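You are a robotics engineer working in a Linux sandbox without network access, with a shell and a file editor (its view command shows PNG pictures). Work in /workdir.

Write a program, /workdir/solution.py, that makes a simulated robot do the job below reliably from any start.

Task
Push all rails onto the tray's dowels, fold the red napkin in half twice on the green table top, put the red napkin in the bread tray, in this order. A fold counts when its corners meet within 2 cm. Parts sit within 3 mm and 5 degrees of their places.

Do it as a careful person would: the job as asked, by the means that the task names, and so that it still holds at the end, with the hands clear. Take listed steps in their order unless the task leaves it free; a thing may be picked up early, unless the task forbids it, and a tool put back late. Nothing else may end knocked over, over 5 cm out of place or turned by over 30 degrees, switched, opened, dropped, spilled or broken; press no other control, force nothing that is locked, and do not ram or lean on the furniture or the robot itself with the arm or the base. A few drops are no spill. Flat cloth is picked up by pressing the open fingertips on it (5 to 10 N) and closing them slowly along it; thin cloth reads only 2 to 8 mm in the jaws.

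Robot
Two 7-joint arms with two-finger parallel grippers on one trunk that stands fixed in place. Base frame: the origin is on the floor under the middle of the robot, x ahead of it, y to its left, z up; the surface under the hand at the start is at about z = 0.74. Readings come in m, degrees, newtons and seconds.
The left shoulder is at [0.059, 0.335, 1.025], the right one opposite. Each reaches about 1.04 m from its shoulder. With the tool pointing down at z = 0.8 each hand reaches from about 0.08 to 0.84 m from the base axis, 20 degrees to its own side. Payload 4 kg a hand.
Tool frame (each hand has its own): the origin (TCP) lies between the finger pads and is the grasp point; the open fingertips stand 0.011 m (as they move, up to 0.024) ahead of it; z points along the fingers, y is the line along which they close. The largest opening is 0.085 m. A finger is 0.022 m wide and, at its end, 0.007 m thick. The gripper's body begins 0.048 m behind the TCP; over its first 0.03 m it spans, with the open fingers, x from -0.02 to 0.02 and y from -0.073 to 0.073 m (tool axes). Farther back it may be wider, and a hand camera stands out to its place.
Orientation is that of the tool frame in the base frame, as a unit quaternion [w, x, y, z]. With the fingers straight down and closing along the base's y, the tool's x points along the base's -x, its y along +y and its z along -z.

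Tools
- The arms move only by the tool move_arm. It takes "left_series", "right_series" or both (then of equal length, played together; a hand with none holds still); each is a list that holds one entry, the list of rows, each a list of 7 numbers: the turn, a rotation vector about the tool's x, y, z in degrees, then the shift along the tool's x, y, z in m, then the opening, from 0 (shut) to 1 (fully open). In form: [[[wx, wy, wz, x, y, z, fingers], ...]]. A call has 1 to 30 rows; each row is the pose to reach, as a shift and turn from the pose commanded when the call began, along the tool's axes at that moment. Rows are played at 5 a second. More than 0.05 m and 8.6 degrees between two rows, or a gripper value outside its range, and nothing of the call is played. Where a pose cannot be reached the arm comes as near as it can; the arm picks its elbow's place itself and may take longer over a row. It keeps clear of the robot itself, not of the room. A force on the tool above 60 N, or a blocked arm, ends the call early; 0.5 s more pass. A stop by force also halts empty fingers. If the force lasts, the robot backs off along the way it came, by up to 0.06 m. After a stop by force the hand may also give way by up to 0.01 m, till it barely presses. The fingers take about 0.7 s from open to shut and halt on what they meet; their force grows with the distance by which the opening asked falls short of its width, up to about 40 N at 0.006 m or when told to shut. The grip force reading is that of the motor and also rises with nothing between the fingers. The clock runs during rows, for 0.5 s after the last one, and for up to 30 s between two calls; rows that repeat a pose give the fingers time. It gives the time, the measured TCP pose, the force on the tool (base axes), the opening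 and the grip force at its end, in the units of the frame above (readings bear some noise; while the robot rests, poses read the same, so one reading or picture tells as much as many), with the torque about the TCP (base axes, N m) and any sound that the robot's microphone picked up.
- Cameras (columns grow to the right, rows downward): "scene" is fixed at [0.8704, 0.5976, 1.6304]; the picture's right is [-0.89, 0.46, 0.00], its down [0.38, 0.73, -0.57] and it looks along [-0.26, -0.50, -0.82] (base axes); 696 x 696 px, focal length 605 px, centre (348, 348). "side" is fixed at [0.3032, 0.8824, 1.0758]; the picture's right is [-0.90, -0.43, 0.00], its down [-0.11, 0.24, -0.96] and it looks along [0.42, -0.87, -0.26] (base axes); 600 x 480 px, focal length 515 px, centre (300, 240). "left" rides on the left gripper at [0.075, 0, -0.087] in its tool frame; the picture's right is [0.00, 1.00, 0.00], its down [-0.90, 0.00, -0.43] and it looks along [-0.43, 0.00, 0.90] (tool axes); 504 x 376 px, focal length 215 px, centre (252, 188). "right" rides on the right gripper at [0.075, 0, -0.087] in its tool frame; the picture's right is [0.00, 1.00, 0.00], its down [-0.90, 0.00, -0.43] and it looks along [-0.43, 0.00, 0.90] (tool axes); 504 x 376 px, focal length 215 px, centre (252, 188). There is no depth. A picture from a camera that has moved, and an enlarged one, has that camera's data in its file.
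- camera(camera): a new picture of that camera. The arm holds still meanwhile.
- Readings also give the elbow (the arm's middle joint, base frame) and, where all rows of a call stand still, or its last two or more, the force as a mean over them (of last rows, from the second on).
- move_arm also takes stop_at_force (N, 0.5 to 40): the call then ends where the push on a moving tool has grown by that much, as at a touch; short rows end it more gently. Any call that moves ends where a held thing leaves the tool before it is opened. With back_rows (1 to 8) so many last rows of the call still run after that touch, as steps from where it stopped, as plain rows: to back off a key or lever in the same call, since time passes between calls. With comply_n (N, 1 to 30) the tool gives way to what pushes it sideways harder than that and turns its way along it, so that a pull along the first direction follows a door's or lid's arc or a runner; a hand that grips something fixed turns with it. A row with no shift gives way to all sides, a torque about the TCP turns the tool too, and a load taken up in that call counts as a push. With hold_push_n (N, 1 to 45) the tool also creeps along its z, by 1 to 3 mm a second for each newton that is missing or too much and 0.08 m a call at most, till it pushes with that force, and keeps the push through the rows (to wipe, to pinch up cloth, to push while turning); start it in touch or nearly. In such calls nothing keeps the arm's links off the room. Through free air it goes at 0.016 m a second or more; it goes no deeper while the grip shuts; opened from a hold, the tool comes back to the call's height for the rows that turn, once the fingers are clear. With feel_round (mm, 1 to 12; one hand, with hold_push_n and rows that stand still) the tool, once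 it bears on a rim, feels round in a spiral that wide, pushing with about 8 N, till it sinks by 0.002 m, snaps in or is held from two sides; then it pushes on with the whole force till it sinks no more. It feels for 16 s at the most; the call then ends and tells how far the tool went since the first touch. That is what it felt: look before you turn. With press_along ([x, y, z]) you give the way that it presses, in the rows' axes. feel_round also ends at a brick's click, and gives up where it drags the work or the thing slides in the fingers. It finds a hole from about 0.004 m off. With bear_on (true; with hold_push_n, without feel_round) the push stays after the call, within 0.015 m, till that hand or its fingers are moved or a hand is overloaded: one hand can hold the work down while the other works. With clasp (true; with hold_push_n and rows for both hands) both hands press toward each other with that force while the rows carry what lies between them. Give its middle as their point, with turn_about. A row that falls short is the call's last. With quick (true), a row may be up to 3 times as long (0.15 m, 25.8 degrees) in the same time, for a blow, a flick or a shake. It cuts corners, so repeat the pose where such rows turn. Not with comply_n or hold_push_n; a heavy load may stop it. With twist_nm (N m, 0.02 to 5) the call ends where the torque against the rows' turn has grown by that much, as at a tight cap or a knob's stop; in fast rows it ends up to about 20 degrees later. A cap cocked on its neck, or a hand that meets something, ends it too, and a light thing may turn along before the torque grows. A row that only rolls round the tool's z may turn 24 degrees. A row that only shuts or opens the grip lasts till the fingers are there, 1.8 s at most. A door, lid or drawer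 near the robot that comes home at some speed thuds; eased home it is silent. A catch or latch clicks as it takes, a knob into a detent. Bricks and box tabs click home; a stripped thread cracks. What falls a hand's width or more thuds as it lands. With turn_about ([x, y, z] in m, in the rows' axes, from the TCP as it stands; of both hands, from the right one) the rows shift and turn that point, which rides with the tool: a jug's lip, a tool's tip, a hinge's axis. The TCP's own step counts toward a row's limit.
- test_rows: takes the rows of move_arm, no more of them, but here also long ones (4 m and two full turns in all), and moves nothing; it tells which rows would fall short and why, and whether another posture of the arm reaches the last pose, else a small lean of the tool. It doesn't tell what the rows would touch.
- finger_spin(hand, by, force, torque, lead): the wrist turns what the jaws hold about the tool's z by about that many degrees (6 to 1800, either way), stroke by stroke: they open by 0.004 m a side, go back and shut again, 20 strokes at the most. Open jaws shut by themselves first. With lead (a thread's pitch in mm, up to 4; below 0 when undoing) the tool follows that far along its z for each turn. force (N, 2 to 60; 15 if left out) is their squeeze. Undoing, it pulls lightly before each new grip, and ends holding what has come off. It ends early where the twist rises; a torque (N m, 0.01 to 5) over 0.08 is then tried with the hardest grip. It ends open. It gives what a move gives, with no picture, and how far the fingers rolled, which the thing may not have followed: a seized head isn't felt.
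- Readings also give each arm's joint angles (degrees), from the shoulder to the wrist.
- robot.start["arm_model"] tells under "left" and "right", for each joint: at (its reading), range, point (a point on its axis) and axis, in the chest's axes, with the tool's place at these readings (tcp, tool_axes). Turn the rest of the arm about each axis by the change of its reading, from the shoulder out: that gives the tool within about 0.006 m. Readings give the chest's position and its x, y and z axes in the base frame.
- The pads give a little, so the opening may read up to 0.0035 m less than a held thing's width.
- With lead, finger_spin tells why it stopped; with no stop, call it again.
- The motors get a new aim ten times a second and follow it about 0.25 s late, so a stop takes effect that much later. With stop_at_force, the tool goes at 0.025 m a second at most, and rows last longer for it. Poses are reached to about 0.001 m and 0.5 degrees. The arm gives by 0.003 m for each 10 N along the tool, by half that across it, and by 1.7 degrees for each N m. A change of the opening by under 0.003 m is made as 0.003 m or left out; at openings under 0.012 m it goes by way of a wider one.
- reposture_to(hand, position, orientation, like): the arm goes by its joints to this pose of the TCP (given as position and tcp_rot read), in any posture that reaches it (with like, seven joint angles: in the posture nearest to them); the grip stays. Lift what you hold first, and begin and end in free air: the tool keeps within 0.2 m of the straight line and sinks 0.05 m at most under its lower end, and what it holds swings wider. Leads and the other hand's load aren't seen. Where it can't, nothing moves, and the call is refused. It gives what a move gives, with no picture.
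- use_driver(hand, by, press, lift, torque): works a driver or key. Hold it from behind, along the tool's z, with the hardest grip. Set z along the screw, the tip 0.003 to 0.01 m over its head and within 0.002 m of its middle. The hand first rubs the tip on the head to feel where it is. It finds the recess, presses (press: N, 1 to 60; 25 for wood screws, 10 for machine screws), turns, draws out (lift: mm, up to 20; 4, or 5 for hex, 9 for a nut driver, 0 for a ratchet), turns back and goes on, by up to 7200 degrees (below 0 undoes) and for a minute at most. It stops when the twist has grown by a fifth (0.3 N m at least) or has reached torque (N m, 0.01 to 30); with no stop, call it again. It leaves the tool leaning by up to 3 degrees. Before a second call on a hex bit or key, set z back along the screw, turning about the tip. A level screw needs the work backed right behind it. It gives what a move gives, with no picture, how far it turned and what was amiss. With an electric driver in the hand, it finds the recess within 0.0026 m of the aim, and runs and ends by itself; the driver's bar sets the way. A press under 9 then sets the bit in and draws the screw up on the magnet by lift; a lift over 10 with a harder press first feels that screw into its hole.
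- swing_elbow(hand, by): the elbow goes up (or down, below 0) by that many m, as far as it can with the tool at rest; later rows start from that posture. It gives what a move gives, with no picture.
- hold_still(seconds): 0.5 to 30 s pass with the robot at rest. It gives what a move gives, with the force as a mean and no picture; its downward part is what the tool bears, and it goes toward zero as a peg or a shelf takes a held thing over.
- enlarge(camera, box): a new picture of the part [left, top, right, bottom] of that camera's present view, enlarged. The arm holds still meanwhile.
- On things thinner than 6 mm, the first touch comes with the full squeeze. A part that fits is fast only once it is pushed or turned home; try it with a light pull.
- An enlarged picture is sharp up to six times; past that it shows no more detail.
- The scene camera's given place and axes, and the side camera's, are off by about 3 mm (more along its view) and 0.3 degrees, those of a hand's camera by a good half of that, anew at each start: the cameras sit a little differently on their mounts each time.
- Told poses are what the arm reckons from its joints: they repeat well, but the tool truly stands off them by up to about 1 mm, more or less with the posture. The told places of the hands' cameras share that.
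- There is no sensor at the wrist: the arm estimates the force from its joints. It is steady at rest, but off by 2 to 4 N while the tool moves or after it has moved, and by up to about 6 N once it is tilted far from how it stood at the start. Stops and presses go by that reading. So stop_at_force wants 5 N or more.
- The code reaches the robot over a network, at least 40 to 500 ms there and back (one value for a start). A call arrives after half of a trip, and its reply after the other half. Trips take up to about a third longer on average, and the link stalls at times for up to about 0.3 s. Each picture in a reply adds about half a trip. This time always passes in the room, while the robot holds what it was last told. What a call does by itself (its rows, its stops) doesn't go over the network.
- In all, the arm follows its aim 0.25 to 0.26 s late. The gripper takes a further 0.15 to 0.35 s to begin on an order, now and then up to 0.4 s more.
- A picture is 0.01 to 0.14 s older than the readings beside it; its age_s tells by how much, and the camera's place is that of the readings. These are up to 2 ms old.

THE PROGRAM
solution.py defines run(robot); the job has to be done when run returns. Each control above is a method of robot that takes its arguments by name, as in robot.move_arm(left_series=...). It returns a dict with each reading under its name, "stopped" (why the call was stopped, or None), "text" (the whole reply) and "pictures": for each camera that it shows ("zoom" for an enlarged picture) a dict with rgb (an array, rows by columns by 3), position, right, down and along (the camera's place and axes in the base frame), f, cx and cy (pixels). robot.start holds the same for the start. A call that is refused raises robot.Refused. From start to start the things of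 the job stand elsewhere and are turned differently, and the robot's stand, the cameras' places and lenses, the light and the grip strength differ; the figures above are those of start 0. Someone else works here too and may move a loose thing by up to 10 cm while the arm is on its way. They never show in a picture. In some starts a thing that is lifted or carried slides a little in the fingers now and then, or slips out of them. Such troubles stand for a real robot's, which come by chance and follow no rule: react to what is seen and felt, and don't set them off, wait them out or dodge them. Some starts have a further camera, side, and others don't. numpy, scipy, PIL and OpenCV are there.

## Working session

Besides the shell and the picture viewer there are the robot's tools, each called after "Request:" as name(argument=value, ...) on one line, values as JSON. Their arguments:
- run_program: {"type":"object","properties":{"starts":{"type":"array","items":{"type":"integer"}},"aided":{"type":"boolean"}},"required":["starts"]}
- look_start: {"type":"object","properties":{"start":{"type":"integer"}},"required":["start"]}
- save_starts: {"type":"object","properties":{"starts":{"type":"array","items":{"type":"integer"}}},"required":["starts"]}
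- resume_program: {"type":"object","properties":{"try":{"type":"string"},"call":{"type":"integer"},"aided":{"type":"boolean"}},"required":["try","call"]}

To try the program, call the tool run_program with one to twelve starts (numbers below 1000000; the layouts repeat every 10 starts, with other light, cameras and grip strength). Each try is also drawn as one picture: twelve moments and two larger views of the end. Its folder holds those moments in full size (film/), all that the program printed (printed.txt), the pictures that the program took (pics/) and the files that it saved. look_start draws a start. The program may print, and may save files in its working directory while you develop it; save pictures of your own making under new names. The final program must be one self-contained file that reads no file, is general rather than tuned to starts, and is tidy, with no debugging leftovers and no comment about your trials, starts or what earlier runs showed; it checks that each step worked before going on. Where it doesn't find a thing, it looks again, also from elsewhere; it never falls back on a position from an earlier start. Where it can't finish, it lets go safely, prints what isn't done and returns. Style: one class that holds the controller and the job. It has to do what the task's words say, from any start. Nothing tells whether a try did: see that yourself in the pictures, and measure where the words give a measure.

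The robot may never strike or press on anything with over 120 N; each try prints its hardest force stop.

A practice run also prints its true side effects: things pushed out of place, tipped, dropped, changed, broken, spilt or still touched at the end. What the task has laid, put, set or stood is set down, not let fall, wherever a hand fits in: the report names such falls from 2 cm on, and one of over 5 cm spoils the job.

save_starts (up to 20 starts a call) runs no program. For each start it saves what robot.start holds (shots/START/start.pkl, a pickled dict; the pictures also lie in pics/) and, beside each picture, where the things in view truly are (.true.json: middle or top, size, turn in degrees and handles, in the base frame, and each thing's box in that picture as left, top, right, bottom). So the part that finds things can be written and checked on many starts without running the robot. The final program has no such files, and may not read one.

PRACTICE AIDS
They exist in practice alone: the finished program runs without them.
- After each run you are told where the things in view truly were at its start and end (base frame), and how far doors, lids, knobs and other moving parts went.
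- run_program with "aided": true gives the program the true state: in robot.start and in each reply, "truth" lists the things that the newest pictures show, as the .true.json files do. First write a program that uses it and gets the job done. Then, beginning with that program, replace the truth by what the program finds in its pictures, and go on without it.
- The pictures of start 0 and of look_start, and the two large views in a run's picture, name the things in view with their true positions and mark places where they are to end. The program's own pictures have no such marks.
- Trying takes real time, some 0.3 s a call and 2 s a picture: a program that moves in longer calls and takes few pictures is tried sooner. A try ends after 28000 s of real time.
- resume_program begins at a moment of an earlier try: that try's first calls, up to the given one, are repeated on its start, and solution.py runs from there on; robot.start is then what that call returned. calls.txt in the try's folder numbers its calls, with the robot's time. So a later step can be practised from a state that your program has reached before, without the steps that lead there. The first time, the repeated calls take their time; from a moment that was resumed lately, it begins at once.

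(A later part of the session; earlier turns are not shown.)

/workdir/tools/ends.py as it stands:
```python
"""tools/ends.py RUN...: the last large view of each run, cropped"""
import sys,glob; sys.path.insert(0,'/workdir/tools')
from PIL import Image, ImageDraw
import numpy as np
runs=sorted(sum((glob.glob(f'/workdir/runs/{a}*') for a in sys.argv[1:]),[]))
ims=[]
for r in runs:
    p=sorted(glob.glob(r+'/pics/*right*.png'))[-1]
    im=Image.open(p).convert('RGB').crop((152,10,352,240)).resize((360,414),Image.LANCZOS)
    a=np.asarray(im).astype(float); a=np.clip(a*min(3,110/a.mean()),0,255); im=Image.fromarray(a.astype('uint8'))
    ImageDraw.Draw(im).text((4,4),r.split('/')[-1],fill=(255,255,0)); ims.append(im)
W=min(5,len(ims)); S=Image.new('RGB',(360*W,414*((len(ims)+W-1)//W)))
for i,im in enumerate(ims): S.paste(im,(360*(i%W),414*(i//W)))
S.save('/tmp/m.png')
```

```bash
cd /workdir; grep -v fit_body runs/078_start64/log.txt | cut -c1-220; python3 tools/ends.py 078
```

```text
      swivel [311] left 48 right -66
      [311]  ["right hand out of reach, approached as far as the arm can: row 1 (row 1: the arm would meet the robot's body; short by 0.023 m and 0.0 degrees)"]
      swivel [312] left 48 right -66
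      [312]  ["right hand out of reach, approached as far as the arm can: row 1 (row 1: the arm would meet the robot's body; short by 0.009 m and 5.0 degrees)"]
      swivel [314] left 48 right -66
      [314]  ["right hand out of reach, approached as far as the arm can: row 1 (row 1: the arm would meet the robot's body; short by 0.011 m and 6.0 degrees)"]
! view_napkin: the right hand does not get to its place [call 314]
Once more: the right hand does not get to its place
      swivel [315] left 48 right -66
      [315]  ["right hand out of reach, approached as far as the arm can: row 1 (row 1: the arm would meet the robot's body; short by 0.021 m and 0.0 degrees)"]
      swivel [316] left 48 right -65
      [316]  ["right hand out of reach, approached as far as the arm can: row 1 (row 1: the arm would meet the robot's body; short by 0.023 m and 6.0 degrees)"]
      swivel [318] left 48 right -65
      [318]  ["right hand out of reach, approached as far as the arm can: row 1 (row 1: the arm would meet the robot's body; short by 0.025 m and 6.0 degrees)"]
Once more: the right hand does not get to its place
      swivel [319] left 48 right -65
      [319]  ["right hand out of reach, approached as far as the arm can: row 1 (row 1: the arm would meet the robot's body; short by 0.02 m and 0.0 degrees)"]
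      swivel [320] left 48 right -65
      [320]  ["right hand out of reach, approached as far as the arm can: row 1 (row 1: the arm would meet the robot's body; short by 0.025 m and 6.0 degrees)"]
      swivel [322] left 48 right -65
      [322]  ["right hand out of reach, approached as far as the arm can: row 1 (row 1: the arm would meet the robot's body; short by 0.025 m and 6.0 degrees)"]
Once more: the right hand does not get to its place
      swivel [323] left 48 right -65
      [323]  ["right hand out of reach, approached as far as the arm can: row 1 (row 1: the arm would meet the robot's body; short by 0.02 m and 0.0 degrees)"]
      swivel [324] left 48 right -65
      [324]  ["right hand out of reach, approached as far as the arm can: row 1 (row 1: the arm would meet the robot's body; short by 0.025 m and 6.0 degrees)"]
      swivel [326] left 48 right -65
      [326]  ["right hand out of reach, approached as far as the arm can: row 1 (row 1: the arm would meet the robot's body; short by 0.025 m and 6.0 degrees)"]
Once more: the right hand does not get to its place
      swivel [327] left 48 right -65
      [327]  ["right hand out of reach, approached as far as the arm can: row 1 (row 1: the arm would meet the robot's body; short by 0.02 m and 0.0 degrees)"]
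      swivel [328] left 48 right -65
      [328]  ["right hand out of reach, approached as far as the arm can: row 1 (row 1: the arm would meet the robot's body; short by 0.025 m and 6.0 degrees)"]
      swivel [330] left 48 right -65
      [330]  ["right hand out of reach, approached as far as the arm can: row 1 (row 1: the arm would meet the robot's body; short by 0.025 m and 6.0 degrees)"]
Once more: the right hand does not get to its place
      swivel [331] left 48 right -65
      [331]  ["right hand out of reach, approached as far as the arm can: row 1 (row 1: the arm would meet the robot's body; short by 0.02 m and 0.0 degrees)"]
      swivel [332] left 48 right -65
      [332]  ["right hand out of reach, approached as far as the arm can: row 1 (row 1: the arm would meet the robot's body; short by 0.025 m and 6.0 degrees)"]
      swivel [334] left 48 right -65
      [334]  ["right hand out of reach, approached as far as the arm can: row 1 (row 1: the arm would meet the robot's body; short by 0.025 m and 6.0 degrees)"]
Once more: the right hand does not get to its place
      swivel [335] left 48 right -65
      [335]  ["right hand out of reach, approached as far as the arm can: row 1 (row 1: the arm would meet the robot's body; short by 0.02 m and 0.0 degrees)"]
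      swivel [336] left 48 right -65
      [336]  ["right hand out of reach, approached as far as the arm can: row 1 (row 1: the arm would meet the robot's body; short by 0.025 m and 6.0 degrees)"]
      swivel [338] left 48 right -65
      [338]  ["right hand out of reach, approached as far as the arm can: row 1 (row 1: the arm would meet the robot's body; short by 0.025 m and 6.0 degrees)"]
Once more: the right hand does not get to its place
      swivel [339] left 48 right -65
      [339]  ["right hand out of reach, approached as far as the arm can: row 1 (row 1: the arm would meet the robot's body; short by 0.02 m and 0.0 degrees)"]
      swivel [340] left 48 right -65
      [340]  ["right hand out of reach, approached as far as the arm can: row 1 (row 1: the arm would meet the robot's body; short by 0.025 m and 6.0 degrees)"]
      swivel [342] left 48 right -65
      [342]  ["right hand out of reach, approached as far as the arm can: row 1 (row 1: the arm would meet the robot's body; short by 0.025 m and 6.0 degrees)"]
Once more: the right hand does not get to its place
      swivel [343] left 48 right -65
      [343]  ["right hand out of reach, approached as far as the arm can: row 1 (row 1: the arm would meet the robot's body; short by 0.02 m and 0.0 degrees)"]
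      swivel [344] left 48 right -65
      [344]  ["right hand out of reach, approached as far as the arm can: row 1 (row 1: the arm would meet the robot's body; short by 0.025 m and 6.0 degrees)"]
      swivel [346] left 48 right -65
      [346]  ["right hand out of reach, approached as far as the arm can: row 1 (row 1: the arm would meet the robot's body; short by 0.025 m and 6.0 degrees)"]
Once more: the right hand does not get to its place
      swivel [347] left 48 right -65
      [347]  ["right hand out of reach, approached as far as the arm can: row 1 (row 1: the arm would meet the robot's body; short by 0.02 m and 0.0 degrees)"]
      swivel [348] left 48 right -65
      [348]  ["right hand out of reach, approached as far as the arm can: row 1 (row 1: the arm would meet the robot's body; short by 0.025 m and 6.0 degrees)"]
      swivel [350] left 48 right -65
      [350]  ["right hand out of reach, approached as far as the arm can: row 1 (row 1: the arm would meet the robot's body; short by 0.025 m and 6.0 degrees)"]
Once more: the right hand does not get to its place
      swivel [351] left 48 right -65
      [351]  ["right hand out of reach, approached as far as the arm can: row 1 (row 1: the arm would meet the robot's body; short by 0.02 m and 0.0 degrees)"]
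      swivel [352] left 48 right -65
      [352]  ["right hand out of reach, approached as far as the arm can: row 1 (row 1: the arm would meet the robot's body; short by 0.025 m and 6.0 degrees)"]
      swivel [354] left 48 right -65
      [354]  ["right hand out of reach, approached as far as the arm can: row 1 (row 1: the arm would meet the robot's body; short by 0.025 m and 6.0 degrees)"]
Once more: the right hand does not get to its place
      swivel [355] left 48 right -65
      [355]  ["right hand out of reach, approached as far as the arm can: row 1 (row 1: the arm would meet the robot's body; short by 0.02 m and 0.0 degrees)"]
      swivel [356] left 48 right -65
      [356]  ["right hand out of reach, approached as far as the arm can: row 1 (row 1: the arm would meet the robot's body; short by 0.025 m and 6.0 degrees)"]
      swivel [358] left 48 right -65
      [358]  ["right hand out of reach, approached as far as the arm can: row 1 (row 1: the arm would meet the robot's body; short by 0.025 m and 6.0 degrees)"]
Once more: the right hand does not get to its place
      swivel [359] left 48 right -65
      [359]  ["right hand out of reach, approached as far as the arm can: row 1 (row 1: the arm would meet the robot's body; short by 0.02 m and 0.0 degrees)"]
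      swivel [360] left 48 right -65
      [360]  ["right hand out of reach, approached as far as the arm can: row 1 (row 1: the arm would meet the robot's body; short by 0.025 m and 6.0 degrees)"]
      swivel [362] left 48 right -65
      [362]  ["right hand out of reach, approached as far as the arm can: row 1 (row 1: the arm would meet the robot's body; short by 0.025 m and 6.0 degrees)"]
Once more: the right hand does not get to its place
      swivel [363] left 48 right -65
      [363]  ["right hand out of reach, approached as far as the arm can: row 1 (row 1: the arm would meet the robot's body; short by 0.02 m and 0.0 degrees)"]
      swivel [364] left 48 right -65
      [364]  ["right hand out of reach, approached as far as the arm can: row 1 (row 1: the arm would meet the robot's body; short by 0.025 m and 6.0 degrees)"]
      swivel [366] left 48 right -65
      [366]  ["right hand out of reach, approached as far as the arm can: row 1 (row 1: the arm would meet the robot's body; short by 0.025 m and 6.0 degrees)"]
Once more: the right hand does not get to its place
      swivel [367] left 48 right -65
      [367]  ["right hand out of reach, approached as far as the arm can: row 1 (row 1: the arm would meet the robot's body; short by 0.02 m and 0.0 degrees)"]
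      swivel [368] left 48 right -65
      [368]  ["right hand out of reach, approached as far as the arm can: row 1 (row 1: the arm would meet the robot's body; short by 0.025 m and 6.0 degrees)"]
      swivel [370] left 48 right -65
      [370]  ["right hand out of reach, approached as far as the arm can: row 1 (row 1: the arm would meet the robot's body; short by 0.025 m and 6.0 degrees)"]
Once more: the right hand does not get to its place
Crash ks")
                                                               ^^^^^^^^^^^^^^^^^^^^^^^^^^^^^^^^^^^^^^^
RuntimeError: too many setbacks

Traceback (most recent call last):
  File "solution.py", line 1593, in fold_and_place_napkin
    self.travel({hand: self.lookout(hand) for hand in HANDS})
    ~~~~~~~~~~~^^^^^^^^^^^^^^^^^^^^^^^^^^^^^^^^^^^^^^^^^^^^^^
  File "solution.py", line 310, in travel
    raise Setback("the %s hand does not get to its place" % " and ".join(paths))
<run_path>.Setback: the right hand does not get to its place

During handling of the above exception, another exception occurred:

Traceback (most recent call last):
  File "solution.py", line 1769, in run
    _main(job)
    ~~~~~^^^^^
  File "solution.py", line 1794, in _main
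    job.fold_and_place_napkin()
    ~~~~~~~~~~~~~~~~~~~~~~~~~^^
  File "solution.py", line 1611, in fold_and_place_napkin
    print("Once more:", setback)
    ~~~~~^^^^^^^^^^^^^^^^^^^^^^^
  File "solution.py", line 1661, in print
    if _count[0] > _count[1] and a[0].startswith("Once more"): raise RuntimeError("too many setbacks")
                                                               ^^^^^^^^^^^^^^^^^^^^^^^^^^^^^^^^^^^^^^^
RuntimeError: too many setbacks
END call 370 t 694.4Traceback (most recent call last):
  File "/workdir/tools/ends.py", line 8, in <module>
    p=sorted(glob.glob(r+'/pics/*right*.png'))[-1]
      ~~~~~~~~~~~~~~~~~~~~~~~~~~~~~~~~~~~~~~~~^^^^
IndexError: list index out of range
```

View /tmp/m.png

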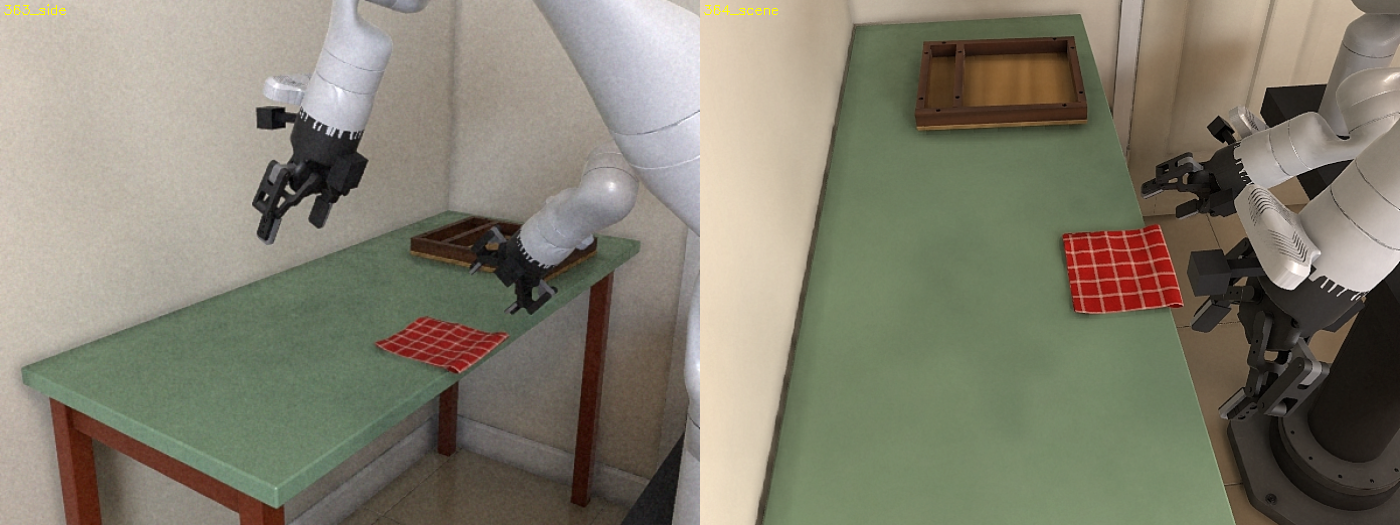

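```bash
cd /workdir; wc -l src/*.py; cat src/a_head.py src/b_motion.py
```

```text
  206 src/a_head.py
  119 src/b_motion.py
  241 src/c_vision.py
  548 src/d_rails.py
  499 src/e_cloth.py
   53 src/probe_base.py
   34 src/z_run.py
 1700 total
"""Build the bread tray, fold the napkin twice and lay it in the tray."""
from collections import namedtuple
from itertools import combinations, permutations

import cv2
import numpy as np
from scipy.ndimage import uniform_filter1d
from scipy.spatial.transform import Rotation

Pose = namedtuple("Pose", "p R")
Way = namedtuple("Way", "p R opening", defaults=(None, None, None))
Rail = namedtuple("Rail", "kind pose standing")
Box = namedtuple("Box", "size inside outside middle", defaults=(np.zeros(3),))
Corner = namedtuple("Corner", "p inward fit pattern", defaults=(0.0, 0.0))

HANDS = ("left", "right")
SIDE = {"left": 1.0, "right": -1.0}
UP = np.array([0.0, 0.0, 1.0])
SLIPPED = "left the tool"

# The robot (m).
SHOULDER = {hand: np.array([0.059, 0.335 * SIDE[hand], 1.025]) for hand in HANDS}
WRIST = 0.31            # from the TCP back to the wrist
REACH = 0.712           # from the shoulder to the wrist, the elbow still bent
JAW = 0.085
TIP = 0.0245            # from the TCP to the shut fingertips

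# The parts (m). The tray's x runs along it, toward the end with the divider.
RAIL_SIZE = {"short": np.array([0.234, 0.016, 0.03]), "long": np.array([0.328, 0.016, 0.03])}
RAIL_HOLE = {"short": 0.085, "long": 0.12}
TRAY_SIZE = np.array([0.33, 0.27, 0.01])
TRAY_TOP = 0.012
DOWEL = 0.024
SLOTS = {
    "far": ("short", 0.156, 0.0),
    "divider": ("short", 0.085, 0.0),
    "near": ("short", -0.156, 0.0),
    "right": ("long", 0.0, -0.126),
    "left": ("long", 0.0, 0.126),
}
TRAY_INSIDE = -0.035    # the middle of the napkin's compartment, along the tray
RAIL_LEAN = 30.0        # degrees; the hand's camera then looks about straight down

# The napkin (m). A hem's frame lies in the middle of an edge, its x pointing into the cloth.
NAPKIN = 0.325
SHAPES = {              # after so many folds: the least and the most along a hem, and across it
    0: ((0.3, 0.35), (0.175, 0.345)),
    1: ((0.14, 0.178), (0.172, 0.345)),
    2: ((0.14, 0.185), (0.135, 0.18)),
}
SHEAR = np.array([-0.002, -0.005, 0.0])     # from the outline of a doubled hem to its corners' middle
STRIPE = 0.013          # from an edge to the first stripe, give or take 0.003
STRIPE_PITCH = 0.0295
OVERHANG = (0.016, 0.018, 0.02)     # after so many folds: how far a hem can stand out unsupported
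DRAPE = (               # x and y of the far hand, and the napkin's turn, out over the edge and back
    (0.23, 0.08, 20), (0.16, 0.1, 40), (0.11, 0.11, 60), (0.015, 0.11, 60), (0.015, 0.11, 60),
    (0.21, 0.11, 60), (0.24, 0.09, 40), (0.25, 0.06, 20), (0.25, 0.02, 0),
)
TWIST_LAG = 3.5         # degrees by which a long strip lags behind the fingertips that turn it
EMPTY = 0.0005          # jaws that read less hold no cloth

# The map of the table: rows along x, columns along y.
MAP_ORIGIN = np.array([0.3, -1.0])
MAP_SHAPE = (440, 1000)
CELL = 0.002


class Setback(Exception):
    """A step did not work; it may be tried again."""


def unit(v):
    return np.asarray(v, float) / max(np.linalg.norm(v), 1e-9)


def wrap(angle, period=360.0):
    return (angle + period / 2) % period - period / 2


def level(heading):
    """The level unit vector with this heading."""
    return np.array([np.cos(np.radians(heading)), np.sin(np.radians(heading)), 0.0])


def heading_of(v):
    return float(np.degrees(np.arctan2(v[1], v[0])))


def turn(axis, degrees):
    return Rotation.from_rotvec(np.asarray(axis, float) * degrees, degrees=True).as_matrix()


def rotvec(R):
    return Rotation.from_matrix(R).as_rotvec(degrees=True)


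def tool(heading, lean=0.0, toward=None):
    """A tool that points down, its camera on the side of `heading`, its tip leaning `toward`."""
    toward = heading if toward is None else toward
    return turn(level(toward - 90), lean) @ turn(UP, heading) @ np.diag([1.0, -1.0, -1.0])


def swing_and_heading(R):
    """A tool's orientation as its tilt from straight down (rotation vector) and its heading."""
    axis = np.cross(-UP, R[:, 2])
    swing = unit(axis) * np.degrees(np.arctan2(np.linalg.norm(axis), -R[2, 2]))
    return swing, heading_of(turn(swing, -1) @ R[:, 0])


def compose(a, b):
    return Pose(a.p + a.R @ b.p, a.R @ b.R)


def inverse(a):
    return Pose(-a.R.T @ a.p, a.R.T)


def shifted(frame, x, y=0.0):
    return Pose(frame.p + frame.R @ [x, y, 0], frame.R)


def hem_between(left, right):
    """The frame of the hem between two corners."""
    return Pose((left + right) / 2, turn(UP, heading_of(left - right) - 90))


def project(view, points):
    """Pixel places (the first pixel's middle is at 0, 0) of points in the base frame."""
    d = np.asarray(points, float) - view["position"]
    depth = np.maximum(d @ view["along"], 1e-3)
    return np.stack([view["cx"] - 0.5 + view["f"] * (d @ view["right"]) / depth,
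                     view["cy"] - 0.5 + view["f"] * (d @ view["down"]) / depth], -1)


def sample(image, uv):
    """An image's values at a 2-D array of pixel places; zero outside it."""
    uv = np.clip(uv, -1e4, 1e4).astype(np.float32)
    return cv2.remap(np.asarray(image, np.float32), uv[..., 0], uv[..., 1], cv2.INTER_LINEAR)


def disc(radius):
    return cv2.getStructuringElement(cv2.MORPH_ELLIPSE, (2 * int(radius) + 1,) * 2)


def morph(mask, operation, radius):
    return cv2.morphologyEx(mask.astype(np.uint8), operation, disc(radius)) > 0


def largest(mask):
    """The largest connected part of a mask."""
    count, labels, stats, _ = cv2.connectedComponentsWithStats(mask.astype(np.uint8))
    return labels == 1 + np.argmax(stats[1:, cv2.CC_STAT_AREA]) if count > 1 else mask > 0


def cells(points):
    """Map places (column, row) of points in the base frame."""
    return ((np.asarray(points)[..., :2] - MAP_ORIGIN) / CELL)[..., ::-1]


def box_points(pose, length, width):
    """The four corners of a level rectangle."""
    signs = np.array([[1, 1, 0], [1, -1, 0], [-1, -1, 0], [-1, 1, 0]])
    return pose.p + (signs * [length / 2, width / 2, 0]) @ pose.R.T


def footprint(pose, length, width):
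    mask = np.zeros(MAP_SHAPE, np.uint8)
    cv2.fillConvexPoly(mask, np.round(cells(box_points(pose, length, width))).astype(np.int32), 1)
    return mask > 0


def silhouette(view, pose, size):
    """The pixels that a box covers."""
    corners = np.vstack([box_points(pose, *size[:2]) + side * size[2] / 2 * pose.R[:, 2]
                         for side in (-1, 1)])
    hull = cv2.convexHull(np.round(np.clip(project(view, corners), -1e4, 1e4)).astype(np.int32))
    return cv2.fillConvexPoly(np.zeros(view["rgb"].shape[:2], np.uint8), hull, 1) > 0


class Job:
    """The controller and the job."""

    def __init__(self, robot):
        self.robot = robot
        self.now = robot.start
        self.aim = {hand: self.pose(hand) for hand in HANDS}
        self.opening = {hand: min(1.0, self.gap(hand) / JAW) for hand in HANDS}
        self.table_z = 0.74
        self.table = np.zeros(MAP_SHAPE, bool)
        self.table_colour = {}
        self.mount = {}
        self.calibrated = set()
        self.tray = None
        self.tray_home = None
        self.seated = []
        self.carried = None
        self.bench = None
        self.napkin = None
        self.cover = None
        self.draped = False
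        self.folds = None
        self.crease = 0.0       # the heading from the last crease into the cloth
        self.hold = {}
        rows, columns = np.indices(MAP_SHAPE)
        self.grid = np.stack([MAP_ORIGIN[0] + rows * CELL, MAP_ORIGIN[1] + columns * CELL,
                              np.zeros(MAP_SHAPE)], -1)

    # ------------------------------------------------------------------ motion

    def pose(self, hand):
        w, x, y, z = self.now[hand + "_tcp_rot"]
        return Pose(np.array(self.now[hand + "_position"], float),
                    Rotation.from_quat([x, y, z, w]).as_matrix())

    def gap(self, hand):
        return self.now[hand + "_finger_gap"]

    @staticmethod
    def spare_reach(hand, p, R):
        """How much farther from the shoulder the wrist could be at this pose."""
        return REACH - np.linalg.norm(p - WRIST * R[:, 2] - SHOULDER[hand], axis=-1)

    def command(self, control, **arguments):
        """Call one of the robot's controls and keep its readings."""
        try:
            self.now = getattr(self.robot, control)(**arguments)
        except self.robot.Refused as refusal:
            raise Setback(str(refusal)) from None

    def plan(self, paths, step, rows):
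        """Poses and openings, row by row, along each hand's ways. The wrist never winds up."""
        state, plans = {}, {hand: [] for hand in paths}
        for hand in paths:
            swing, heading = swing_and_heading(self.aim[hand].R)
            wrist = -SIDE[hand] * self.now[hand + "_joint angles"][6]
            state[hand] = np.r_[self.aim[hand].p, swing, wrist + wrap(heading - wrist),
                                self.opening[hand]]
        for leg in range(max(map(len, paths.values()))):
            goals, count = {}, rows
            for hand, ways in paths.items():
                way = ways[leg] if leg < len(ways) else Way()
                goal = goals[hand] = state[hand].copy()
                if way.p is not None:
                    goal[:3] = way.p
                if way.R is not None:
                    goal[3:6], goal[6] = swing_and_heading(way.R)
                if way.opening is not None:
                    goal[7] = way.opening
                change = goal - state[hand]
                angle = np.linalg.norm(change[3:6]) + abs(change[6])
                count = max(count, int(np.ceil(np.linalg.norm(change[:3]) / step - 1e-6)),
                            int(np.ceil(angle / 8.4 - 1e-6)))
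            for hand in paths:
                for s in np.linspace(state[hand], goals[hand], count + 1)[1:]:
                    plans[hand].append((Pose(s[:3], turn(s[3:6], 1) @ tool(s[6])), s[7]))
            state = goals
        return plans

    def play(self, paths, step=0.045, rows=1, settle=0, **options):
        """Move hands through their ways together. True if `stop_at_force` met something."""
        plans = {hand: plan + plan[-1:] * settle
                 for hand, plan in self.plan(paths, step, rows).items()}
        while any(plans.values()):
            series = {hand: [[*map(float, rotvec(self.aim[hand].R.T @ pose.R)),
                              *map(float, self.aim[hand].R.T @ (pose.p - self.aim[hand].p)),
                              float(np.clip(opening, 0, 1))] for pose, opening in plan[:30]]
                      for hand, plan in plans.items()}
            count = min(next((i for i, row in enumerate(part) if np.linalg.norm(row[:3]) > 170),
                             len(part)) for part in series.values())
            self.command("move_arm", **options,
                         **{hand + "_series": [part[:count]] for hand, part in series.items()})
            stopped, short = self.now["stopped"], "out of reach" in self.now["text"]
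            for hand, plan in plans.items():
                self.aim[hand], self.opening[hand] = plan[count - 1]
                if stopped or short or "hold_push_n" in options:
                    self.aim[hand] = self.pose(hand)
                del plan[:count]
            if stopped and "stop_at_force" in options and "as much as was asked" in stopped:
                return True
            if stopped and ("feel_round" not in options or SLIPPED in stopped):
                raise Setback(stopped)
            if short:
                break
        return False

    def move(self, hand, p=None, R=None, opening=None, **options):
        return self.play({hand: [Way(p, R, opening)]}, **options)

    def shift(self, hand, by, **options):
        return self.move(hand, self.aim[hand].p + by, **options)

    def travel(self, paths, **options):
        """Move through free air and make sure that the hands arrive; a raised elbow may help."""
        for attempt in range(3):
            for hand in paths if attempt == 2 else ():
                self.command("swing_elbow", hand=hand, by=0.3)
            self.play(paths, **options)
            short = {}
            for hand, ways in paths.items():
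                goal = Pose(*(next((way[i] for way in ways[::-1] if way[i] is not None),
                                   self.aim[hand][i]) for i in (0, 1)))
                there = self.pose(hand)
                if (np.linalg.norm(there.p - goal.p) > 0.004
                        or np.linalg.norm(rotvec(there.R.T @ goal.R)) > 1.5):
                    self.aim[hand] = there
                    short[hand] = [Way(*goal)]
            if not short:
                return
            paths = short
        raise Setback("the %s hand does not get to its place" % " and ".join(paths))

    def trim(self, hand, goal, tolerance=0.0004):
        """Bring the measured pose onto the goal, in free air."""
        for _ in range(3):
            there, aim = self.pose(hand), self.aim[hand]
            if (np.linalg.norm((goal.p - there.p) * [1, 1, 0.4]) < tolerance
                    and np.linalg.norm(rotvec(there.R.T @ goal.R)) < 0.25):
                return
            self.move(hand, aim.p + goal.p - there.p, goal.R @ there.R.T @ aim.R,
                      step=0.02, settle=1)

    def rise(self, hand, height):
        """The way straight up to a height above the table, if the hand is lower."""
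        p = self.aim[hand].p
        return Way(np.r_[p[:2], max(p[2], self.table_z + height)])
```

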